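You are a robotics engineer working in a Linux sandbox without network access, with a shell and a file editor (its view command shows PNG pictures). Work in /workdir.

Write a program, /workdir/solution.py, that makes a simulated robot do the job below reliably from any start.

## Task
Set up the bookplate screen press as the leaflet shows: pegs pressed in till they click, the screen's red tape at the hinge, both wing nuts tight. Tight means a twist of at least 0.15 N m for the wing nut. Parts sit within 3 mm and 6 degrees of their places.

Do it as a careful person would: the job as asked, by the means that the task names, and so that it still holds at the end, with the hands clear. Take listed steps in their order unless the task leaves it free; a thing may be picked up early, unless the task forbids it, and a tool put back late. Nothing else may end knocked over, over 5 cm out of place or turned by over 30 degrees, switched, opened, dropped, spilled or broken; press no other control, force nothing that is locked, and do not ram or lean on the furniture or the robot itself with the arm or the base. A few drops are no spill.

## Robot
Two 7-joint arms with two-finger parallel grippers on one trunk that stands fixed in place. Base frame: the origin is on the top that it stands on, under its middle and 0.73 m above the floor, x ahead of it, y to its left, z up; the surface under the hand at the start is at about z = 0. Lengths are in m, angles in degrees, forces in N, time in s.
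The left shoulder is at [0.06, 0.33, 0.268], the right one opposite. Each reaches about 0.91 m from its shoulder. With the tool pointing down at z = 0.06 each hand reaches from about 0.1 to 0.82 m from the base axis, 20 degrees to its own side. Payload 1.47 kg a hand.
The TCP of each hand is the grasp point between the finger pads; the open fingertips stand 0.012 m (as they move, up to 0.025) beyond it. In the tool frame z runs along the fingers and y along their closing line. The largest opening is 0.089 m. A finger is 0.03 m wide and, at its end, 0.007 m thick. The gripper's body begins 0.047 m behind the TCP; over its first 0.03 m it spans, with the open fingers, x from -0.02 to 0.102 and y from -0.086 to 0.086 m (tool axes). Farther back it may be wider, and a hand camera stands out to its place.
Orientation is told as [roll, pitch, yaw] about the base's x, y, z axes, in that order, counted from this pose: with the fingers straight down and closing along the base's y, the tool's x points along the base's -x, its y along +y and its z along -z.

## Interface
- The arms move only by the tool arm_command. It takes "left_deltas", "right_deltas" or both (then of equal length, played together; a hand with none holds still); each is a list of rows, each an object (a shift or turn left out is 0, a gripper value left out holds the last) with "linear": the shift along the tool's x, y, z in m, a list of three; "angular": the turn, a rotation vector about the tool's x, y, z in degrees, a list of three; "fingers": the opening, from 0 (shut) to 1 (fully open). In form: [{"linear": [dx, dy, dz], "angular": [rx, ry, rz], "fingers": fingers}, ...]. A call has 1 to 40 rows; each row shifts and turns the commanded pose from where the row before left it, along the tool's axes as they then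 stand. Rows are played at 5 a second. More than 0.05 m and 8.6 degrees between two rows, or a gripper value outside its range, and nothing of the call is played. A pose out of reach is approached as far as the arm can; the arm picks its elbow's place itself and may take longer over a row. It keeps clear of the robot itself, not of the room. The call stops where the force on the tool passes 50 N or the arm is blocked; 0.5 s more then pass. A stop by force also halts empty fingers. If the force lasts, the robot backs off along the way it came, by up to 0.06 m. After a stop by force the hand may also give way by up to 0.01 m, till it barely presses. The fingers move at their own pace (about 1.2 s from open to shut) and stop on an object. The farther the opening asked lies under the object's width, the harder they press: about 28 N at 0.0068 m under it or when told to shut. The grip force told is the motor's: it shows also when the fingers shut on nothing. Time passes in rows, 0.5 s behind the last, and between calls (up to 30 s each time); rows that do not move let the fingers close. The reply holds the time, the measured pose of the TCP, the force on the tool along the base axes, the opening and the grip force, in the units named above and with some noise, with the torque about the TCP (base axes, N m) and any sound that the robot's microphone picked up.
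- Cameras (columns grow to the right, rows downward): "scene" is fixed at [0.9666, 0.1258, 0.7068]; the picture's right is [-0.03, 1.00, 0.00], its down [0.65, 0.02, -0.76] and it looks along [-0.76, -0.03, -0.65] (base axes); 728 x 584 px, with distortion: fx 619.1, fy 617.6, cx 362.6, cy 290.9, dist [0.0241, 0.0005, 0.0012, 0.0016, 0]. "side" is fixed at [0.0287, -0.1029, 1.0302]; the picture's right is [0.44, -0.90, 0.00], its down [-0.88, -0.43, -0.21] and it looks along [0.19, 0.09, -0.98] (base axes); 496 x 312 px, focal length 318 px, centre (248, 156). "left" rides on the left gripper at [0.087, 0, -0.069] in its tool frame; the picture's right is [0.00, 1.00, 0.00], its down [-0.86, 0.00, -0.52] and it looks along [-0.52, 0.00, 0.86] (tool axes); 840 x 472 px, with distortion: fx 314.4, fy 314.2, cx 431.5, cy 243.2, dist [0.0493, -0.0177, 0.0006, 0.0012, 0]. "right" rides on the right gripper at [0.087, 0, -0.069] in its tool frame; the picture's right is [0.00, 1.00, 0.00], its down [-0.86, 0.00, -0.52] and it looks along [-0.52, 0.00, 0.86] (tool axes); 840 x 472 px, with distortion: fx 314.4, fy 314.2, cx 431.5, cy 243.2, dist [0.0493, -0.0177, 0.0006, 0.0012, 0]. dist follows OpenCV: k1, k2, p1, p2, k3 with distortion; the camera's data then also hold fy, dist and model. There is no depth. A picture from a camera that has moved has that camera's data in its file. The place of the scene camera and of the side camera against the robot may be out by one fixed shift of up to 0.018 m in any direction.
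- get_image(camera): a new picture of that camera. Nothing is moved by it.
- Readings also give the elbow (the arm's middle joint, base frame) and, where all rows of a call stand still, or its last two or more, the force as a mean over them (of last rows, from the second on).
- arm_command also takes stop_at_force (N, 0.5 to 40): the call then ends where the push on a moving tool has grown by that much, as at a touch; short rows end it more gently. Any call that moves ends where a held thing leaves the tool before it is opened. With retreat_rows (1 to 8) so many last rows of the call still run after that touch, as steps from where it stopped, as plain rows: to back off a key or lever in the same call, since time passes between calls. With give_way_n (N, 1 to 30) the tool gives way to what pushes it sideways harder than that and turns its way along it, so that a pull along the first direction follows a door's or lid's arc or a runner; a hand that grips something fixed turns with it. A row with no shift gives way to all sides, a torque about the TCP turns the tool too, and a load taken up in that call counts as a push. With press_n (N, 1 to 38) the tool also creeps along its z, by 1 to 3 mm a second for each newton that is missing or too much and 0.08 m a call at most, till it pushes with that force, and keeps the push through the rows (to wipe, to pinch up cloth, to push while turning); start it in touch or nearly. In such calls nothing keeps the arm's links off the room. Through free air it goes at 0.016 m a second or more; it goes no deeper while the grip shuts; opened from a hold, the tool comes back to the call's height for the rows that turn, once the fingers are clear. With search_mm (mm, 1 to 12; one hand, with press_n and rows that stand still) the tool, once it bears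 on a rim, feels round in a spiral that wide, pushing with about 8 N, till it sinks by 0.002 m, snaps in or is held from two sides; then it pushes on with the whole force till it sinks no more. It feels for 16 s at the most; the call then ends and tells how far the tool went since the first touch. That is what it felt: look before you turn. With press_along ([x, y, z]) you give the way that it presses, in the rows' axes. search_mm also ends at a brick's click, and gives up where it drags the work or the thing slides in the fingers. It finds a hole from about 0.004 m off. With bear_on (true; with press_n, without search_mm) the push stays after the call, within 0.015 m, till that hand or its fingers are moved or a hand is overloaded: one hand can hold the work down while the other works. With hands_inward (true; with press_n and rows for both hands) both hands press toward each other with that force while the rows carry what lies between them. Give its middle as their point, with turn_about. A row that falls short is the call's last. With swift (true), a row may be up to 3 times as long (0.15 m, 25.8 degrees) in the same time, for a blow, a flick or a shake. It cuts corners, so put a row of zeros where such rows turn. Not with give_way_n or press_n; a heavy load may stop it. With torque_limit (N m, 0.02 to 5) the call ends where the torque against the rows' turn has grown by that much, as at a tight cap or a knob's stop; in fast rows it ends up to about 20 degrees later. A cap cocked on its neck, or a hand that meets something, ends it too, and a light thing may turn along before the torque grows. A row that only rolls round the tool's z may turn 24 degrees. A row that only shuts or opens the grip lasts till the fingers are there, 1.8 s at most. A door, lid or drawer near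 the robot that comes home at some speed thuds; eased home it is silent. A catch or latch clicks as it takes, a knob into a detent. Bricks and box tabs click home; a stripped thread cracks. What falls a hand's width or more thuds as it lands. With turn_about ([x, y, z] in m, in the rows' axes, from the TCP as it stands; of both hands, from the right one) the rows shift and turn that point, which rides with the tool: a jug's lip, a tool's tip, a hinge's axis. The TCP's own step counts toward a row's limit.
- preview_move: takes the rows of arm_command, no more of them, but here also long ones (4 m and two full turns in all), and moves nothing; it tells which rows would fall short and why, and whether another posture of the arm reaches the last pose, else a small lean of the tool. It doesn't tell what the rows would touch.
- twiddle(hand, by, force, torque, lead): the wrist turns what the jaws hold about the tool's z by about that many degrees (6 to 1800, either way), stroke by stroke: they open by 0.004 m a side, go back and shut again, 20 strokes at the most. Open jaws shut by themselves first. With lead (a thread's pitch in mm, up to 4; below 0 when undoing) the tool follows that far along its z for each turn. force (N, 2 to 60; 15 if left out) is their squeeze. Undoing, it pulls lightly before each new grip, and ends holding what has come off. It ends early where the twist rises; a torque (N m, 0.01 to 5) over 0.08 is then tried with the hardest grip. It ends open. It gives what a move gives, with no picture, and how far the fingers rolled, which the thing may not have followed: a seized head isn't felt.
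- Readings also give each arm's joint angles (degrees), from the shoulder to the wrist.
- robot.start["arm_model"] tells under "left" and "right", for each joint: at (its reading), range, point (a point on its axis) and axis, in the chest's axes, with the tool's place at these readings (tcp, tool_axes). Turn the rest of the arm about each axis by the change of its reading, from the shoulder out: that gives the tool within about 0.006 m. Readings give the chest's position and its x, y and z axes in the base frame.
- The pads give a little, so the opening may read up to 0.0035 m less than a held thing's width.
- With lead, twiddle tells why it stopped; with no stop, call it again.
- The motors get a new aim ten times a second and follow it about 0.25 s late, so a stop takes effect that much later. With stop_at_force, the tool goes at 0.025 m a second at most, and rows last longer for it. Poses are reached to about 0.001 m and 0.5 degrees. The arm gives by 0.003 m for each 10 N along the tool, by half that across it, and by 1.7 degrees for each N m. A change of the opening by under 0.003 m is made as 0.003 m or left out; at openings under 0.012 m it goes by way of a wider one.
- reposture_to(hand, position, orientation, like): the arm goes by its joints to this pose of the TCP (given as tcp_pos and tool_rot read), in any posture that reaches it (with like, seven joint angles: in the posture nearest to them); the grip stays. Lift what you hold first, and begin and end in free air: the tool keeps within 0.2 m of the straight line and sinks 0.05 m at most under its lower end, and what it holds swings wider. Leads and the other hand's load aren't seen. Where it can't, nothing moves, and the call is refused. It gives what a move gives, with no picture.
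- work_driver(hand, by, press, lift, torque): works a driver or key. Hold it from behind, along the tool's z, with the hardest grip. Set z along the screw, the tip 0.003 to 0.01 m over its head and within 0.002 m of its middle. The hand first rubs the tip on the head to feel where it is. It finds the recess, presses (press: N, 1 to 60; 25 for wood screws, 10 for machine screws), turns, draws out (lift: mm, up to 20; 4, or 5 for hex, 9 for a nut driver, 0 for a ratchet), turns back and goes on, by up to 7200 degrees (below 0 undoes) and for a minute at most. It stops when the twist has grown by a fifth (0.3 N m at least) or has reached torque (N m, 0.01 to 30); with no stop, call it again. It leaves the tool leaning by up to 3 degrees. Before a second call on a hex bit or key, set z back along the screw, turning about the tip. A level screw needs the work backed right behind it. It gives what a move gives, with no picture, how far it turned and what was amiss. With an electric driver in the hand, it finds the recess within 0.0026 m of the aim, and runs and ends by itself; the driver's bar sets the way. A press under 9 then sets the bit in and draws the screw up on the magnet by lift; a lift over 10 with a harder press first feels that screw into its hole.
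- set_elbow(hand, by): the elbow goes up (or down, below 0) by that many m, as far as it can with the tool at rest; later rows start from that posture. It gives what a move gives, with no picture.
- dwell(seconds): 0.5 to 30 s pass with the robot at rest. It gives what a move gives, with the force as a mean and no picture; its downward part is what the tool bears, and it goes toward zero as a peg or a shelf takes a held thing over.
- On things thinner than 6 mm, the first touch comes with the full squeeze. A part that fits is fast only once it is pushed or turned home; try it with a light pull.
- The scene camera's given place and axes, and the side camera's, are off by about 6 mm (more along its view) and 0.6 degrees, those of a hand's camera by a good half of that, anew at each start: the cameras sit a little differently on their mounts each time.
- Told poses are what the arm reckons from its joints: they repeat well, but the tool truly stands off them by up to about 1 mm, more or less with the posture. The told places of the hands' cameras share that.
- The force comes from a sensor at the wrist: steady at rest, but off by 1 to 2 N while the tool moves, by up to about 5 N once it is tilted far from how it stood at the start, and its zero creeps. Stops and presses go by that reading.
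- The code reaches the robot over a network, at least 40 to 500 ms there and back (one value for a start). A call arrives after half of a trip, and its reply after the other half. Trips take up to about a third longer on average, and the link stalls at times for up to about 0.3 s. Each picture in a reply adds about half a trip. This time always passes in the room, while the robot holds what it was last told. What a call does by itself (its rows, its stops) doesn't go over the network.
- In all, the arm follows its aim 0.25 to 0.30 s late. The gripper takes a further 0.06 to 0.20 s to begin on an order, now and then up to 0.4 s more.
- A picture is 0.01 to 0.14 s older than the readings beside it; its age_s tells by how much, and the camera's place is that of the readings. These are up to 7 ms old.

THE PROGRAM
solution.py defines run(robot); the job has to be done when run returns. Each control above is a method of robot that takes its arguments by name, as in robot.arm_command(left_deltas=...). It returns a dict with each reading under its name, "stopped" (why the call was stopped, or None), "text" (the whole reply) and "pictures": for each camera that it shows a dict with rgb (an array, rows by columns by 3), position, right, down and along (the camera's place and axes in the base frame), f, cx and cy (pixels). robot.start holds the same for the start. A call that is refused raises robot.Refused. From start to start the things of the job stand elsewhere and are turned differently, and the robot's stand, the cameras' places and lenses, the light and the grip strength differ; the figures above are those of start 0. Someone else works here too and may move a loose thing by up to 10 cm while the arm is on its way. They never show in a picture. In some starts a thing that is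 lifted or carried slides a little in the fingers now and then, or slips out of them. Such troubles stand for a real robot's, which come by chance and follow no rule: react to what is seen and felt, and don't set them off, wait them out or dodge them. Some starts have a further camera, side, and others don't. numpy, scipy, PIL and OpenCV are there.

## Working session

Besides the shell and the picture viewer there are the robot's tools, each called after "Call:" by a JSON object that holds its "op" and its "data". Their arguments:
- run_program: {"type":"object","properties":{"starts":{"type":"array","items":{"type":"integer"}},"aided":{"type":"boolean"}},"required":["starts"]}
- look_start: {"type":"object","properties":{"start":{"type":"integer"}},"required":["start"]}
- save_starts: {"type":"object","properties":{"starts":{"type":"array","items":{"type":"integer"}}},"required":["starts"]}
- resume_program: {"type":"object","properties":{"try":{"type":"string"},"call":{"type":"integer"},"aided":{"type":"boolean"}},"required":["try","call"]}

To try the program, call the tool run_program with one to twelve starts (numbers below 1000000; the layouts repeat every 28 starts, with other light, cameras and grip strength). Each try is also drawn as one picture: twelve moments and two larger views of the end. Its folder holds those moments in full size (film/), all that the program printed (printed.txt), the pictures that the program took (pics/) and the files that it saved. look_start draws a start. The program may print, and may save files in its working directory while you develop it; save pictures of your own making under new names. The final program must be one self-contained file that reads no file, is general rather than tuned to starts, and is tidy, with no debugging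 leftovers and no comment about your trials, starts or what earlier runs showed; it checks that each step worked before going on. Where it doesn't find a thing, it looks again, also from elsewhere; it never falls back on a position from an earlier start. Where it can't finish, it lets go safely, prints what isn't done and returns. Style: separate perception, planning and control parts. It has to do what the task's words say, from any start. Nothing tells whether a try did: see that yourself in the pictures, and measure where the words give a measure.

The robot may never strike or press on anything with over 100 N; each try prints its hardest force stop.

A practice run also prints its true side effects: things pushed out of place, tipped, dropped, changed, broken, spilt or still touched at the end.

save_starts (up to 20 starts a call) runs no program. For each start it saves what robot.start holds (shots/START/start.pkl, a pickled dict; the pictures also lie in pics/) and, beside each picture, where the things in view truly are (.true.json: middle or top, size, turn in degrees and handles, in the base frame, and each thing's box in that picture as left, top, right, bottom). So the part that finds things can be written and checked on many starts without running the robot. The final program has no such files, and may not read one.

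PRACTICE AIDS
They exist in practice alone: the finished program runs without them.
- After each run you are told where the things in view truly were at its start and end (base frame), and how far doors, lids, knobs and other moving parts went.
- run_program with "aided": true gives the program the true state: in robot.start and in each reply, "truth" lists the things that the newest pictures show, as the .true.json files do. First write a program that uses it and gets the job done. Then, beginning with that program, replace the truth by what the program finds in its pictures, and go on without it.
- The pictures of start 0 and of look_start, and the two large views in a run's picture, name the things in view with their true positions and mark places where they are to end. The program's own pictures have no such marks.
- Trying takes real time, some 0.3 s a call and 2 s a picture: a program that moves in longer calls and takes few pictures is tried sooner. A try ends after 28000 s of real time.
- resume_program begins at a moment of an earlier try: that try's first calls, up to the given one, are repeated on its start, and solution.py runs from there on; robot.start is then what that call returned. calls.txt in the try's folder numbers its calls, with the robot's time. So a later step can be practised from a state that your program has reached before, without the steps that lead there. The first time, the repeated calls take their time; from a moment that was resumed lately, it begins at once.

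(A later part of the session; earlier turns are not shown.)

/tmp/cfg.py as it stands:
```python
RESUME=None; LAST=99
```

```bash
cd /workdir && ls && wc -l src/*.py && ls runs | tail -20
```

```text
__pycache__
dev
old
pics
runs
shots
solution.py
src
start0
   227 src/00_head.py
    81 src/10_shapes.py
   175 src/12_parts.py
   232 src/20_perception.py
   198 src/22_fit.py
   387 src/24_bench.py
   254 src/30_planning.py
   333 src/32_choice.py
   319 src/40_control.py
   475 src/50_job.py
     9 src/90_run.py
  2690 total
026_start123
026_start124
026_start125
026_start126
026_start29
027_start0
028_start0
029_start0
030_start148
030_start153
030_start154
030_start155
030_start156
030_start157
030_start158
030_start159
030_start160
030_start161
030_start163
030_start167
```

```bash
cd /workdir && cat dev/t_route.py && cat dev/t_survey.py && cat dev/mk.sh && cat dev/build.sh
```

```text
exec(open('/workdir/dev/world.py').read())
for s in map(int,sys.argv[1:]):
    b=world(s); st=start(s); K={h:Kinematics(st,h) for h in('left','right')}; t0=time.time(); out=[]; O={'left':'right','right':'left'}
    PK={h:shift(.2,sg*.52,.26)@turn('z',sg*100)@DOWN for h,sg in(('left',1),('right',-1))}
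    QP={h:K[h].solve(PK[h])[0][0] for h in K}
    PB={h:K[h].blocks(QP[h],PK[h],.089,Kinematics.BERTH) for h in K}
    pl=lambda th:[Planner(h,K[h],b.blocks(th)+b.walls+[TABLE]+PB[O[h]]) for h in K]
    stats=[]
    def go(h,q,goal,joints,w,load,tag):
        pts=np.vstack([*hand_skin(w,True),*([load_skin(load)] if load else [])]); t=time.time(); g=K[h].solve(goal,joints)[0][0]
        R=Router(K[h],b.blocks()+b.walls+[TABLE]+PB[O[h]],pts,q,g); way=R.route(); t=time.time()-t
        if way is None or t>2: out.append(f'[{tag} {h[0]} {way and len(way)} {t:.0f}s rooms{R.end_rooms*1e3}]')
        if way: stats.append((len(way)-1,sum(int(R.swing(a,c)/40)+1 for a,c in zip(way,way[1:])),t))
        return g
    for kind in STEPS:
        for seat in kind.seats:
            for att in range(3):
                ths=b.known(kind)
                if not ths: break
                ps=[(plan_fetch(pl(th),th,b.board@seat),th) for th in ths]; ps=[p for p in ps if p[0]]
                if ps: p,th=min(ps,key=lambda k:k[0].cost)
                else: th=ths[0]; p=plan_shift(pl(th),th)
                if not p: out.append(f'!!{kind.name} {th.middle*1e3}'); b.loose.remove(th); break
                h=p.side; q=go(h,QP[h],backed(p.tool,STAND_OFF),p.joints,.046,None,'to '+kind.name)
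                b.loose.remove(th); P=pl(None); ld=Load(kind,invert(p.tool)@th.pose,p.grasp.width); q=K[h].solve(way_out(p.tool)[int(p.draws_back)],q)[0][0]
                if not ps:
                    d=P[h!='left'].set_down(ld,righting(th)@th.pose,*free_places(P,b,kind,th.middle))
                    if not d: out.append(f'!!down {kind.name}'); break
                    go(h,q,way_out(d.tool)[-1],d.joints,round(ld.width,3),ld,'down '+kind.name); b.loose.append(Thing(kind,d.tool@ld.pose)); out.append(f'S:{kind.name}{p.cost:.1f}'); continue
                if p.passed_on:
                    give,take=plan_handover(*(P if h=='left' else P[::-1]),ld,b.board@seat)
                    go(h,q,give.tool,give.joints,round(ld.width,3),ld,'meet '+kind.name); h=O[h]; q=take.joints; ld=nominal_load(kind,take.grasp)
                put=P[h!='left'].put(ld,b.board@seat)
                q=go(h,q,raised(put.tool,kind.rims[0]+HOVER),put.joints,round(ld.width,3),ld,'seat '+kind.name); break
            b.fitted.append(Thing(kind,seat))
    st=np.array(stats); print(s,' '.join(out),f'n{len(st)} segs{st[:,0].mean():.1f} hops{st[:,1].mean():.1f} max{st[:,1].max():.0f} cpu{st[:,2].sum():.0f}/{time.time()-t0:.0f}s',flush=True)
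# replays the survey pictures of runs: t_survey.py DIRS
exec(open('/workdir/dev/lib3.py').read())
KN={'yellow':YELLOW_PEG,'black':BLACK_PEG,'platen':PLATEN,'screen':SCREEN,'clamp':JAW,'spacer':SPACER,'wing':NUT,'squeegee':SQUEEGEE,'rack':RACK,'jaw rest':JAW_REST}
def check(b,T):
    out=[]
    for th in b.loose:
        c=[t for t in T if any(k in t['name'] and K is th.kind for k,K in KN.items())]; t=min(c,key=lambda t:np.linalg.norm(th.middle-t['centre'])) if c else None
        e=np.linalg.norm(th.middle-t['centre'])*1e3 if t else 999; tilt=np.degrees(np.arccos(np.clip(th.pose[2,2],-1,1)))
        out.append('%s %.2f'%(th.kind.name[:2]+th.kind.name[-1],th.score)+(' ERR%.0f t%.0f/%s %s'%(e,tilt,t and t['tilt'],(th.middle*1e3).round()) if e>5 or abs(tilt-t['tilt'])>8 else ''))
    return ', '.join(out)+' MISSING '+str([(k.name,b.missing(k)) for k in b.SEARCH_ORDER if b.missing(k)])
if __name__=='__main__':
  for d in sys.argv[1:]:
    job=restore(d,0); P=Pics(d,job); b=job.bench; V=[P[i] for i in range(len(P.log)) if P.log[i]['tag'].startswith('finding')]; T=alltruth(V)
    print(d,len(V),'\n was:',check(b,T))
    ov=[v for v in V if abs(v.eye[2]-.35)<.01 and abs(v.eye[0]-.3)<.04]; b.loose=[]; b.seen*=0; t0=time.time(); b.discover(ov)
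    print(' now:',len(ov),check(b,T),'%.0fs'%(time.time()-t0))
#!/bin/bash
# mk.sh [state file] [last step] [extra tail]
cd /workdir; R=None; [ -n "$1" ] && [ "$1" != - ] && R="'/workdir/$1'"
echo "RESUME=$R; LAST=${2:-99}" > /tmp/cfg.py
cat $(ls src/*.py | grep -v 90_run) dev/rec.py /tmp/cfg.py dev/spy.py $3 > solution.py; python3 -m py_compile solution.py
python3 dev/lint.py
#!/bin/bash
cd /workdir; cat src/*.py "$@" > solution.py; python3 -m py_compile solution.py
```

```bash
cd /workdir && export OMP_NUM_THREADS=1 && (python3 dev/t_route.py 23 1 7 14 27 0 2 3 4 5 6 8 9 10 11 12 13 15 16 17 18 19 20 21 22 24 25 26 > /tmp/route.txt 2>&1 &) ; (python3 dev/t_survey.py runs/030_* > /tmp/survey.txt 2>&1 &) ; cat src/50_job.py src/90_run.py
```

```text
# ======================================================================================
# The job
# ======================================================================================

class Scout:
    """Moves the cameras about to find the press and its parts."""

    def __init__(self, rig):
        self.rig, self.bench, self.looks = rig, rig.bench, 0

    def survey(self):
        """Maps the table, and takes some closer looks if parts are still missing then."""
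        if not self.bench.loose:
            self._map_table()
        for _ in range(6):
            if any(self.bench.missing(kind) for kind in STEPS):
                self._look_further()

    def _map_table(self):
        """Finds the board, calibrates both cameras on it and looks over the whole table."""
        rig, bench = self.rig, self.bench
        for hand in sorted(rig.hands.values(), key=lambda hand: hand.sign * hand.pose[1, 3]):
            rig.park(hand)
        views = self._find_board()
        for hand in reversed(rig.hands.values()):
            end = 0.5 + hand.sign * bench.board[1, 3]
            for y in np.linspace(0.1, end, int(np.ceil((end - 0.1) / 0.21)) + 1)[1:]:
                views.append(self._overview(hand, 0.28, y))
            self._calibrate(hand)
        for view in views:
            view.remount(view.camera.mount)
        bench.leaflet = leaflet_blocks(locate_leaflet(views, bench.board))
        bench.discover(views)

    def _overview(self, hand, x, y):
        self.rig.travel(hand, sight_pose((x, hand.sign * y, 0), 0.35, hand.sign * 90, 0))
        return self.rig.look(hand)

    def _find_board(self):
        views = []
        for x, y in ((0.3, 0.1), (0.33, 0.0), (0.27, 0.2)):
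            views += [self._overview(hand, x, y) for hand in self.rig.hands.values()]
            for view in views[-2:]:
                if (board := spot_board(view)) is not None:
                    self.bench.set_board(board)
                    return views
        raise Trouble("the press board was not found")

    def _calibrate(self, hand):
        middle = transform(self.bench.board, RINGS.mean(0))
        away = middle - hand.kinematics.base
        bearing = np.degrees(np.arctan2(away[1], away[0]))
        for distance in (0.23, 0.2):
            views = [self.rig.view_of(middle, distance, bearing + hand.sign * yaw, lean, [hand])
                     for yaw, lean in ((310, 10), (240, 35), (180, 0), (120, 35), (50, 0))]
            board = calibrate(hand.camera, list(filter(None, views)), self.bench.board)
            if board is not None:
                self.bench.board = board
                return
        raise Trouble(f"the {hand.side} camera could not be calibrated on the board's rings")

    def _look_further(self):
        """Takes a close look at an unsure thing, or else where the table has been seen least."""
        def reachable(points):
            return np.min([np.linalg.norm(points - hand.kinematics.base, axis=1)
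                           for hand in self.rig.hands.values()], axis=0) < 0.78

        self.looks += 1
        unsure = [thing for thing in self.bench.loose if not thing.sure and thing.visits < 2]
        if unsure and self.looks % 3:
            thing = max(unsure, key=lambda thing: thing.score - thing.visits)
            thing.visits += 1
            target, distance = thing.middle, 0.19
        else:
            target, distance = self.bench.next_to_see(reachable), 0.24
        if view := self.rig.view_of(target, distance, 137.5 * self.looks, 15):
            self.bench.review(view)

    def find(self, kind, looks):
        """Looks round till all things of a kind are surely known; tells whether they are."""
        for _ in range(looks):
            if self.bench.missing(kind):
                self._look_further()
        return not self.bench.missing(kind)


class Handler:
    """Picks things up, passes them on and lays them down."""

    def __init__(self, rig):
        self.rig, self.bench = rig, rig.bench

    def pick_up(self, thing, plan):
        """Grasps a thing; returns the hand, or None if a close look calls for another plan."""
        rig, hand = self.rig, self.rig.hands[plan.side]
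        rig.shunned.append(plan.tool)
        rig.travel(hand, backed(plan.tool, STAND_OFF), plan.joints)
        rig.shunned.pop()
        hand.grip(plan.opening)
        view = rig.look(hand)
        present = self.bench.remeasure(thing, view)
        self.bench.review(view)
        choices = all_round(thing.kind, [plan.grasp])
        plan = present and rig.planner(hand, thing).pick(thing, choices, near=plan.tool)
        if not plan or thing not in self.bench.loose:
            return None
        hand.grip(plan.opening)
        rig.shunned.append(plan.tool)
        self._grasp(hand, thing, plan)
        rig.shunned.pop()
        self.bench.loose.remove(thing)
        first, second = way_out(hand.aim)
        hand.move(first, step=5 * MM)
        if plan.draws_back:
            hand.move(second)
        hand.check_load()
        return hand

    @staticmethod
    def _grasp(hand, thing, plan):
        hand.take(plan.tool, plan.grasp, thing.kind.name)
        off = difference(plan.tool, hand.pose)[0] * (1, 0, 1)
        hand.load = Load(thing.kind, invert(plan.tool @ shift(*off)) @ thing.pose, hand.opening,
                         thing.pose)

    def hand_over(self, giver, seat):
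        """Passes what a hand holds to the other, in a grasp that can seat it; returns that hand."""
        rig, taker, load = self.rig, self.rig.other(giver), giver.load
        plans = plan_handover(rig.planner(giver), rig.planner(taker), load, seat)
        if not plans:
            raise Trouble(f"the hands cannot meet to pass the {load.kind.name}")
        give, take = plans
        on_part = invert(give.tool @ load.pose) @ take.tool
        rig.travel(giver, give.tool, give.joints)
        views = [rig.measure_load(giver)]
        pose = offered = giver.pose @ load.pose
        rig.move(taker, backed(pose @ on_part, 2 * STAND_OFF), take.joints)
        taker.grip(take.opening)
        for distance in (2 * STAND_OFF, STAND_OFF, 15 * MM):
            if len(views) > 1 and taker.advance(backed(pose @ on_part, distance)):
                raise Trouble("the hands touched each other")
            views.append(rig.look(taker))
            pose = fit_offered(views, load.kind, offered)
        self._grasp(taker, Thing(load.kind, pose), replace(take, tool=pose @ on_part))
        giver.load, taker.load.rest = None, seat
        giver.grip(give.opening)
        giver.move(backed(giver.aim, 20 * MM), step=5 * MM)
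        giver.follow([backed(giver.aim, 2 * STAND_OFF - 20 * MM)])
        taker.rest()
        taker.check_load()
        return taker

    def lay_down(self, hand):
        """Lays what a hand holds on a new, free place, if possible the same way up as before."""
        rig, load, planner = self.rig, hand.load, self.rig.planner(hand)
        places = free_places(rig.planners(), self.bench, load.kind, load.rest[:3, 3])
        plan = (planner.set_down(load, load.rest, *places)
                or planner.set_down(load, DOWN @ load.pose, *places))
        if not plan:
            raise Trouble(f"there is no place to lay the {load.kind.name} down")
        rig.travel(hand, way_out(plan.tool)[-1], plan.joints)
        hand.move(raised(plan.tool, LIFT))
        hand.rest()
        hand.check_load()
        hand.lower(plan.tool, 2.0)
        thing = Thing(load.kind, hand.pose @ load.pose)
        self.bench.loose.append(thing)
        hand.let_go(plan.opening)
        view = rig.look(hand)
        self.bench.remeasure(thing, view)
        self.bench.review(view)

    def set_aside(self, thing):
        """Lays a thing so that it is easy to get at; tells whether it can be picked up at all."""
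        plan = plan_shift(self.rig.planners(thing), thing)
        if plan and (hand := self.pick_up(thing, plan)):
            hand.load.rest = rigid((righting(thing) @ thing.pose)[:3, :3], thing.middle)
            self.lay_down(hand)
        return bool(plan)

    def clear(self, hand):
        """Backs a hand off after some trouble, and lays down what it still holds."""
        if hand.load:
            hand.rest()
            if hand.has_lost_load:
                self.bench.lose(hand.load.kind, hand.pose[:3, 3])
                hand.load = None
        if hand.load:
            if hand.pose[2, 3] < 0.16 and hand.advance(raised(hand.aim, 35 * MM)):
                hand.advance(backed(hand.aim, STAND_OFF))
            self.lay_down(hand)
        elif hand.pose[2, 3] < 0.2:
            hand.advance(backed(hand.aim, STAND_OFF))

    def release(self, hand):
        """Lowers what a hand holds onto whatever is under it and lets go."""
        if hand.load:
            self.bench.lose(hand.load.kind, hand.pose[:3, 3])
            hand.advance(raised(hand.aim, -hand.aim[2, 3]))
            hand.let_go(hand.opening + 10 * MM)


class Setter:
    """Sets parts into their seats on the press and makes them fast."""
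    PEG_PUSH = 40.0
    TORQUE = 0.35

    def __init__(self, rig):
        self.rig, self.bench = rig, rig.bench

    def place(self, hand, seat):
        """Brings what a hand holds into a seat and lets go; a peg is pressed home on the way."""
        kind = hand.load.kind
        try:
            plan = self._insert(hand, seat)
        except Trouble:
            if not hand.has_lost_load or gap(hand.pose, self.bench.board @ seat)[0] > 0.14:
                raise
            print(f"The {kind.name} slipped out of the fingers over its place.")
            return self._check_fallen(hand, seat)
        if kind in PEGS and not hand.clicked:
            hand.lower(plan.tool, self.PEG_PUSH)
        part = Thing(kind, invert(self.bench.board) @ plan.tool @ hand.load.pose, seat=seat,
                     fast=hand.clicked if kind in PEGS else kind is not NUT)
        self.bench.fitted.append(part)
        hand.let_go(plan.opening)
        self._confirm(part, hand)

    def _check_fallen(self, hand, seat):
        """Checks whether a part that slipped out over its seat has fallen into it."""
        kind, hand.load = hand.load.kind, None
        part = Thing(kind, seat, seat=seat, fast=not kind.play)
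        hand.advance(raised(hand.aim, 25 * MM))
        hand.grip(MAX_OPENING / 2)
        self.bench.fitted.append(part)
        self._confirm(part, hand)

    def _insert(self, hand, seat):
        """Feels for the seat with what a hand holds; returns the plan with the tool's last goal."""
        load, kind = hand.load, hand.load.kind
        plan, board = self._hover(hand, seat)
        height = kind.rims[0]
        for radius in (1.1 * MM, 1.7 * MM, 2.4 * MM):
            for offset in probe_offsets(radius):
                goal = nearest(seating_tools(load, board @ seat), hand.aim)
                aim = shift(*turn("z", heading(goal, 1) - 90)[:2, :2] @ offset) @ goal
                hand.move(raised(aim, height + 2.5 * MM))
                hand.settle()
                hand.rest()
                hand.check_load()
                height = hand.lower(aim, 5.0)
                if kind.play + 1.5 * MM < height < kind.rims[0] - 0.5 * MM and not hand.clicked:
                    height = hand.lower(aim, 12.0)
                if height < kind.play + 2.8 * MM or hand.clicked:
                    return replace(plan, tool=aim)
                hand.move(raised(aim, height + 2.5 * MM))
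                if not offset.any():
                    excess = height - kind.rims[0]
                    if excess > 1 * MM:
                        load.pose = invert(goal) @ raised(goal @ load.pose, -excess)
                        height -= excess
                    board = self._measure(hand, height_known=excess > -0.5 * MM)
        raise Trouble(f"the {kind.name} did not go into its place")

    def _hover(self, hand, seat):
        """Holds a part over its seat; returns the plan and the board's pose as seen from there."""
        load = hand.load
        for _ in range(3):
            plan = self.rig.planner(hand).put(load, self.bench.board @ seat)
            if not plan:
                raise Trouble(f"the {load.kind.name} cannot be seated as it is held")
            self.rig.travel(hand, raised(plan.tool, load.kind.rims[0] + HOVER), plan.joints)
            board = self._measure(hand)
            goal = nearest(seating_tools(load, board @ seat), plan.tool)
            if close(goal, plan.tool, 5 * MM, 5):
                return plan, board
        raise Trouble(f"the {load.kind.name} does not keep still in the fingers")

    def _measure(self, hand, height_known=False):
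        """Measures the held part and the board; returns the board's pose."""
        view = self.rig.measure_load(hand, height_known)
        board = self.bench.measure_board([view], hand.load_blocks())
        return self.bench.board if board is None else board

    def _confirm(self, part, hand):
        """Checks in a picture that a part is in its seat; if need be, from several sides."""
        view = self.rig.look(hand)
        for yaw in (0, 120, 240, None):
            if view and self.bench.inspect(part, view):
                return
            if yaw is not None:
                middle = transform(self.bench.board, part.middle)
                view = self.rig.view_of(middle, 0.17 + part.kind.shape.radius, yaw, 25)
        self.bench.fitted.remove(part)
        self.bench.lose(part.kind, middle)
        raise Trouble(f"the {part.kind.name} is not in its place")

    def _come_over(self, part, plan):
        """Brings a hand near a part in its seat and measures both it and the board from there."""
        hand = self.rig.hands[plan.side]
        self.rig.travel(hand, backed(plan.tool, STAND_OFF), plan.joints)
        hand.grip(plan.opening)
        if not self.bench.inspect(part, self.rig.look(hand)):
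            self._confirm(part, hand)
            self.rig.shunned.append(plan.tool)
            raise Trouble(f"the {part.kind.name} did not show clearly")
        return hand

    def press_home(self, peg):
        """Takes a new hold of a peg that stands in its hole and presses it till it clicks."""
        rig = self.rig
        proud = Thing(peg.kind, raised(self.bench.board @ peg.seat, peg.kind.play))
        plan = cheapest_of(planner.pick(proud, all_round(peg.kind, peg.kind.puts))
                           for planner in rig.planners(peg))
        if not plan:
            raise Trouble("no hand can get at the peg")
        hand = self._come_over(peg, plan)
        tool = raised(self.bench.board @ peg.seat, peg.kind.play) @ invert(proud.pose) @ plan.tool
        hand.take(tool, plan.grasp, peg.kind.name)
        hand.relax()
        hand.lower(raised(tool, -peg.kind.play), self.PEG_PUSH)
        peg.fast = hand.clicked
        hand.let_go(plan.opening)
        if not peg.fast:
            raise Trouble("the peg did not click")

    def tighten(self, nut):
        """Runs a wing nut down its stud by half turns till it takes the torque."""
        rig, bench = self.rig, self.bench
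        plan = rig.handiest([planner.screw(bench.board @ nut.seat) for planner in rig.planners(nut)])
        if not plan:
            raise Trouble("no hand can turn the wing nut")

        def hold():
            """The tool pose that holds the nut as it stands now."""
            angle = (heading(plan.tool) - heading(bench.board @ nut.pose) + 90) % 180 - 90
            axis = transform(bench.board, nut.seat[:3, 3])
            return shift(*axis[:2] - plan.tool[:2, 3], nut.height) @ plan.tool @ turn("z", angle)

        hand = self._come_over(nut, replace(plan, tool=hold()))
        hand.move(raised(hold(), STAND_OFF))
        hand.take(hold(), NUT_GRIP, NUT.name)
        try:
            tight = self._run_down(hand, plan.tool)
        finally:
            hand.let_go(WING_ROOM)
        self._confirm(nut, hand)
        nut.fast = tight and nut.height < 3 * MM
        if not nut.fast:
            raise Trouble(f"the wing nut is not tight, {nut.height / MM:.1f} mm above its seat")

    def _run_down(self, hand, middle):
        """Turns a held nut by strokes about a middle pose; tells whether it took the torque."""
        def rest_of_stroke():
            return 90 - difference(middle, hand.aim)[1][2]

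        for stroke in range(20):
            hand.relax(3.0 if stroke < 2 else 1.0)
            if (hand.roll(rest_of_stroke(), THREAD_LEAD, 0.8 * self.TORQUE)
                    and hand.wrench(rest_of_stroke() + 10, self.TORQUE)):
                return True
            hand.regrip(-180, WING_ROOM)
        return False


class Job:
    """Sets the parts on the press one after the other."""
    ATTEMPTS = 12

    def __init__(self, robot):
        self.rig = Rig(robot)
        self.bench, self.scout = self.rig.bench, Scout(self.rig)
        self.handler, self.setter = Handler(self.rig), Setter(self.rig)
        self.troubles, self.looked_under = (Trouble, robot.Refused), False

    def steps(self):
        """Each step's name with the action that does it."""
        yield "finding the press and its parts", self.scout.survey
        for kind in STEPS:
            for number, seat in enumerate(kind.seats, 1):
                name = f"{kind.name} {number}" if len(kind.seats) > 1 else kind.name
                yield name, partial(self.install, kind, seat)

    def attempt(self, name, action):
        """Tries a step till it works; tells whether it did."""
        for _ in range(self.ATTEMPTS):
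            try:
                action()
                return True
            except self.troubles as trouble:
                print(f"{name}: {trouble}")
                self.recover()
        return False

    def install(self, kind, seat):
        if not self.bench.part_in(seat):
            if kind is SCREEN:
                self.make_room(kind, self.bench.board @ seat)
            self.setter.place(self.fetch(kind, self.bench.board @ seat), seat)
        part = self.bench.part_in(seat)
        if not part.fast:
            (self.setter.tighten if kind is NUT else self.setter.press_home)(part)

    def fetch(self, kind, seat):
        """Gets a thing of a kind into a grasp that can seat it; returns the hand."""
        for hand in self.rig.hands.values():
            if hand.load:
                self.handler.clear(hand)
        for _ in range(8):
            self.search(kind)
            plans = [(plan_fetch(self.rig.planners(thing), thing, seat), thing)
                     for thing in self.bench.known(kind)]
            plans = [(plan, thing) for plan, thing in plans if plan]
            if not plans:
                self.make_way(kind, seat)
                continue
            plan, thing = min(plans, key=lambda entry: (not entry[1].sure, -entry[1].floor,
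                                                        entry[0].cost))
            if hand := self.handler.pick_up(thing, plan):
                return self.handler.hand_over(hand, seat) if plan.passed_on else hand
        raise Trouble(f"no {kind.name} could be picked up")

    def search(self, kind):
        """Looks for the missing things of a kind; they may lie under a fallen squeegee."""
        if not self.scout.find(kind, 6):
            for thing in self.bench.known(SQUEEGEE):
                if slant(thing.pose) > 45 and not self.looked_under:
                    self.looked_under = True
                    self.bench.doubt(thing.middle)
                    self.handler.set_aside(thing)
            if not self.scout.find(kind, 16) and not self.bench.known(kind):
                raise Trouble(f"no {kind.name} was found")

    def make_room(self, kind, seat):
        """Moves the things at which no hand could get once a part is in a seat."""
        def shut_in(thing):
            return not plan_shift(self.rig.planners(thing, kind.shape.blocks(seat)), thing)

        later = STEPS[STEPS.index(kind) + 1:]
        for _ in range(4):
            things = [thing for thing in self.bench.loose if thing.kind in later and thing.sure]
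            if not any(map(self.handler.set_aside, filter(shut_in, things))):
                break

    def make_way(self, kind, seat):
        """Moves a thing that cannot be fetched from where it lies, or else what is in the way."""
        wanted = self.bench.known(kind)
        seatable = any(planner.put(nominal_load(kind, grasp), seat)
                       for planner in self.rig.planners() for grasp in kind.puts)
        places = np.array([thing.middle for thing in wanted] if seatable else [seat[:3, 3]])
        neighbours = {thing: min(block.distance(places).min() for block in thing.blocks)
                      for thing in self.bench.loose if thing.kind.seats}
        for thing in sorted(neighbours, key=neighbours.get):
            if neighbours[thing] < 0.1 and self.handler.set_aside(thing):
                return
        for thing in wanted:
            self.bench.forget(thing)
        raise Trouble(f"no hand can bring the {kind.name} from where it lies to its place")

    def recover(self):
        """Brings both hands clear and empty, so that a step can begin anew."""
        for hand in sorted(self.rig.hands.values(), key=lambda hand: bool(hand.load)):
            for remedy in (self.handler.clear,) * 3 + (self.handler.release,):
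                try:
                    remedy(hand)
                    break
                except self.troubles as trouble:
                    print(f"clearing the {hand.side} hand: {trouble}")

    def finish(self):
        """Parks both hands."""
        for hand in self.rig.hands.values():
            self.attempt(f"parking the {hand.side} hand", partial(self.rig.park, hand))


def run(robot):
    job = Job(robot)
    steps = list(job.steps())
    while steps and job.attempt(*steps[0]):
        steps.pop(0)
    job.finish()
    print("Not done: " + ", ".join(name for name, _ in steps) if steps else "The press is set up.")
```

```bash
cd /workdir && cat src/40_control.py
```

```text
# ======================================================================================
# Control
# ======================================================================================

class Hand:
    """One arm with its gripper and camera. It keeps track of its aim, the commanded pose."""
    ROW_SHIFT, ROW_TURN, CALL_ROWS = 40 * MM, 8.0, 40
    HOP = 40.0
    STIFFNESS = 2 / MM
    TWIST_GIVE = 1.7
    TOUCH = 8.0

    def __init__(self, robot, side):
        self.robot, self.side, self.sign = robot, side, 1 if side == "left" else -1
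        self.kinematics, self.camera = Kinematics(robot.start, side), Camera()
        self.reply, self.load, self.tare, self.twist_tare = robot.start, None, np.zeros(3), 0.0
        self.aim = self.pose
        self.park = shift(0.2, self.sign * 0.52, 0.26) @ turn("z", self.sign * 100) @ DOWN
        self.parked_blocks = self.kinematics.blocks(self.kinematics.solve(self.park)[0][0],
                                                    self.park, MAX_OPENING, Kinematics.BERTH)

    # ---- Readings

    def _reading(self, name):
        return np.array(self.reply[f"{self.side}_{name}"], float)

    @property
    def pose(self):
        rotation = Rotation.from_euler("xyz", self._reading("tool_rot"), degrees=True).as_matrix()
        return rigid(rotation, self._reading("tcp_pos")) @ DOWN

    @property
    def joints(self):
        return self._reading("joint angles")

    @property
    def opening(self):
        return float(self._reading("grip_width"))

    @property
    def force(self):
        return self._reading("force") - self.tare

    @property
    def twist(self):
        return float(self._reading("moment")[2]) - self.twist_tare

    @property
    def clicked(self):
        return "snap" in str(self.reply.get("heard"))

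    def blocks(self, berth=0.0):
        return self.kinematics.blocks(self.joints, self.pose, self.opening, berth)

    def load_blocks(self):
        return self.load.kind.shape.blocks(self.pose @ self.load.pose) if self.load else []

    def holds(self, width, slack=0.0):
        """Whether the fingers have stopped on something of that width."""
        return max(width / 2, width - 4 * MM) < self.opening < width + slack + 2.5 * MM

    @property
    def has_lost_load(self):
        return self.opening < min(self.load.width / 2, 10 * MM)

    def check_load(self):
        if self.has_lost_load:
            raise Trouble(f"the {self.load.kind.name} slipped out of the fingers")

    # ---- Free moves

    def _send(self, rows, **options):
        self.reply = self.robot.arm_command(**{f"{self.side}_deltas": rows}, **options)

    def follow(self, poses, step=ROW_SHIFT, twist=ROW_TURN, **options):
        """Moves through some poses; tells whether nothing stopped the hand."""
        marks = [self.aim]
        for goal in poses:
            start, (distance, angle) = marks[-1], gap(marks[-1], goal)
            count = max(1, int(np.ceil(max(distance / step, angle / twist) - 1e-6)))
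            marks += [blend(start, goal, (k + 1) / count) for k in range(count)]
        rows = [dict(zip(("linear", "angular"), (part.tolist() for part in difference(a, b))))
                for a, b in zip(marks, marks[1:])]
        for first in range(0, len(rows), self.CALL_ROWS):
            self._send(rows[first:first + self.CALL_ROWS], **options)
            if self.reply["stopped"] or any("out of reach" in key for key in self.reply):
                self.aim = self.pose
                return False
        self.aim = poses[-1]
        return True

    def move(self, *poses, **options):
        """Moves through some poses, and makes sure of it."""
        if not self.follow(poses, **options):
            self._check_arrival(poses[-1])

    def _check_arrival(self, goal):
        if self.reply["stopped"]:
            if self.load:
                self.check_load()
            raise Trouble(f"the {self.side} hand was {self.reply['stopped']}")
        if not close(self.pose, goal, 4 * MM, 3):
            self.aim = self.pose
            raise Trouble(f"the {self.side} hand did not reach its goal")

    def sweep(self, way, goal):
        """Goes along a way of postures to a goal pose, in short hops."""
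        hops = np.vstack([np.linspace(a, b, int(Router.swing(a, b) / self.HOP) + 2)[1:]
                          for a, b in zip(way, way[1:])])
        poses = [*self.kinematics.forward(hops)[0][:-1], goal]
        for start, joints, pose in zip([way[0], *hops], hops, poses):
            self._hop(start, joints, pose)
        self.settle(1.5 * MM)

    def _hop(self, start, joints, pose):
        """Goes from one posture to another by the joints; in close quarters, by rows instead."""
        angles = Rotation.from_matrix((pose @ DOWN)[:3, :3]).as_euler("xyz", degrees=True)
        try:
            self.reply = self.robot.reposture_to(hand=self.side, position=pose[:3, 3].tolist(),
                                                 orientation=angles.tolist(), like=joints.tolist())
        except self.robot.Refused:
            self.move(*self.kinematics.forward(np.linspace(start, joints, 9)[1:-1])[0], pose)
        else:
            self.aim = self.pose if self.reply["stopped"] else pose
            self._check_arrival(pose)

    def settle(self, tolerance=0.8 * MM):
        """Corrects what the tool is off its aim in free air."""
        goal = self.aim
        for _ in range(3):
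            distance, angle = gap(self.pose, goal)
            if distance < tolerance and angle < 0.5:
                break
            self.aim = blend(goal, self.pose, 1.0 if distance > 1.5 * MM else 0.6)
            self.move(goal)
            self.aim = goal

    def grip(self, opening):
        if abs(opening - self.opening) > 1.5 * MM:
            self._send([{"fingers": float(np.clip(opening / MAX_OPENING, 0, 1))}])

    def rest(self):
        """Comes to rest in free air and takes what the wrist then bears as no force."""
        self.reply = self.robot.dwell(seconds=0.5)
        self.tare, self.twist_tare = self._reading("force"), self._reading("moment")[2]

    def look(self, others):
        self.rest()
        picture = self.robot.get_image(camera=self.side)["pictures"][self.side]
        return View(picture, self.pose, self.opening, self.camera,
                    [*others, *self.kinematics.column()])

    # ---- Moves that expect a touch

    def advance(self, goal):
        """Goes straight to a pose unless it touches something; returns how far it fell short."""
        if self.follow([goal], step=5 * MM, stop_at_force=self.TOUCH):
            return 0.0
        return gap(self.pose, goal)[0]

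    def take(self, tool, grasp, name):
        """Goes the last way to a tool pose and shuts the fingers on the thing there."""
        opening = self.opening
        self.move(backed(tool, min(STAND_OFF, gap(self.pose, tool)[0])))
        short = self.advance(backed(tool, 8 * MM))
        if not short:
            self.settle(1.0 * MM)
            short = self.advance(tool)
        if short > 2.5 * MM:
            raise Trouble(f"the fingers were held up on their way to the {name}")
        self.grip(0)
        if not self.holds(grasp.width, grasp.slack):
            self.grip(opening)
            raise Trouble(f"the fingers did not close on the {name}")

    def let_go(self, opening):
        """Takes the push off what the fingers hold, opens them and rises clear."""
        self.load = None
        self.relax()
        self.grip(opening)
        self.move(raised(self.aim, 10 * MM), step=5 * MM)
        self.move(raised(self.aim, STAND_OFF - 10 * MM))

    def lower(self, goal, limit):
        """Steps down onto a pose till it meets a force or hears a click; returns its height over it.

        In free air the tool is kept over the goal; in touch it gives way to side forces, and goes
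        against the outward creep of an arm that pushes down.
        """
        inward = (self.kinematics.base - goal[:3, 3])[:2]
        inward /= np.linalg.norm(inward)
        for _ in range(70):
            force, miss = self.force, (goal - self.pose)[:3, 3]
            if force[2] > limit or miss[2] > 5 * MM:
                break
            if np.linalg.norm(force) < 1.2:
                drop, side = 2 * MM, 0.5 * miss[:2] * (np.linalg.norm(miss[:2]) > 0.4 * MM)
            else:
                drop, side = 1.2 * MM, 0.7 * force[:2] / self.STIFFNESS
                side += 0.5 * drop * inward * (force[2] > 2)
            self.move(shift(*side, -drop) @ self.aim)
            if self.clicked:
                break
        return self.pose[2, 3] - goal[2, 3]

    def relax(self, push=1.0):
        """Gives way till only a light push downward is left."""
        for _ in range(4):
            excess = self.force - (0, 0, push)
            if np.linalg.norm(excess * (0.5, 0.5, 1)) < 1.8:
                break
            drift = self.pose[:3, 3] - self.aim[:3, 3]
            share = 1 - push / max(push, self.force[2])
            step = share * drift if self.force[2] > 5 else excess * (0.2 * MM, 0.2 * MM, 0.4 * MM)
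            self.move(shift(*step) @ self.aim)

    def roll(self, angle, lead, torque):
        """Turns a nut along its thread; tells whether it met the torque on the way."""
        self.follow([self.aim @ shift(z=lead * part / 360) @ turn("z", part)
                     for part in (angle / 2, angle)], twist=18, torque_limit=torque)
        if self.reply["stopped"] and "torque" not in self.reply["stopped"]:
            raise Trouble(f"the {self.side} hand was stopped ({self.reply['stopped']})")
        return bool(self.reply["stopped"])

    def regrip(self, angle, opening):
        """Opens the fingers, rolls by an angle and shuts them again."""
        self.relax()
        self.grip(opening)
        self.move(self.aim @ turn("z", angle / 2), self.aim @ turn("z", angle), twist=23)
        self.grip(0)

    def wrench(self, angle, torque):
        """Turns a nut on by small steps, up to an angle; tells whether it took the torque."""
        for _ in range(int(angle / 4)):
            if self.twist < torque:
                self.move(self.aim @ turn("z", 4))
        twist = self.twist
        self.move(self.aim @ turn("z", -self.TWIST_GIVE * twist))
        return twist >= torque


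class Rig:
    """Both arms among the things on the bench; while one works, the other is parked."""

    def __init__(self, robot):
        self.hands = {side: Hand(robot, side) for side in ("left", "right")}
        self.bench = Bench(min(-0.42, self.hands["right"].pose[1, 3] - 0.14))
        self.shunned = []

    def other(self, hand):
        return self.hands["right" if hand.side == "left" else "left"]

    def surroundings(self, but=None):
        return self.bench.blocks(but) + self.bench.walls + [TABLE]

    def planner(self, hand, but=None, also=()):
        blocks = [*self.surroundings(but), *self.other(hand).parked_blocks, *also]
        return Planner(hand.side, hand.kinematics, blocks, self.shunned)

    def planners(self, but=None, also=()):
        return [self.planner(hand, but, also) for hand in self.hands.values()]

    def handiest(self, plans):
        """The cheapest of some plans if the way there is counted, too."""
        return min(filter(None, plans), default=None,
                   key=lambda plan: plan.cost + gap(self.hands[plan.side].pose, plan.tool)[0])

    def move(self, hand, goal, joints=None):
        """Brings a hand to a pose by a clear way, with the other hand staying where it is."""
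        other = self.other(hand)
        blocks = self.surroundings() + other.blocks(Kinematics.BERTH) + other.load_blocks()
        points = np.vstack([*hand_skin(round(hand.opening, 3), coarse=True),
                            *([load_skin(hand.load)] if hand.load else [])])
        posture = hand.kinematics.solve(goal, joints)[0][0]
        way = Router(hand.kinematics, blocks, points, hand.joints, posture).route()
        if way is None:
            raise Trouble(f"there is no clear way for the {hand.side} hand")
        hand.sweep(way, goal)

    def park(self, hand):
        if gap(hand.pose, hand.park)[0] > 10 * MM:
            self.move(hand, hand.park)

    def travel(self, hand, goal, joints=None):
        self.park(self.other(hand))
        self.move(hand, goal, joints)

    def look(self, hand):
        return hand.look(self.other(hand).blocks())

    def measure_load(self, hand, height_known=False):
        """Measures how a hand holds its load; returns the picture.

        If the load seems to have slid, it is seen once more against another background.
        """
        views = [self.look(hand)]
        hand.check_load()
        pose = fit_load(views, hand.load, height_known)
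        if not close(pose, hand.load.pose, 2.5 * MM, 4):
            aim = hand.aim
            hand.advance(raised(aim, 20 * MM))
            views.append(self.look(hand))
            hand.move(aim)
            pose = fit_load(views, hand.load, height_known)
        hand.load.pose = pose
        return views[0]

    def view_of(self, target, distance, yaw, lean, hands=None):
        """A picture of a point from about the given direction, or None if no hand can take it."""
        hands = hands or [hand for hand in self.hands.values() if not hand.load]
        plan = self.handiest([self.planner(hand).sight(target, distance, yaw, lean)
                              for hand in hands])
        if plan is None:
            return None
        hand = self.hands[plan.side]
        self.travel(hand, plan.tool, plan.joints)
        return self.look(hand)
```

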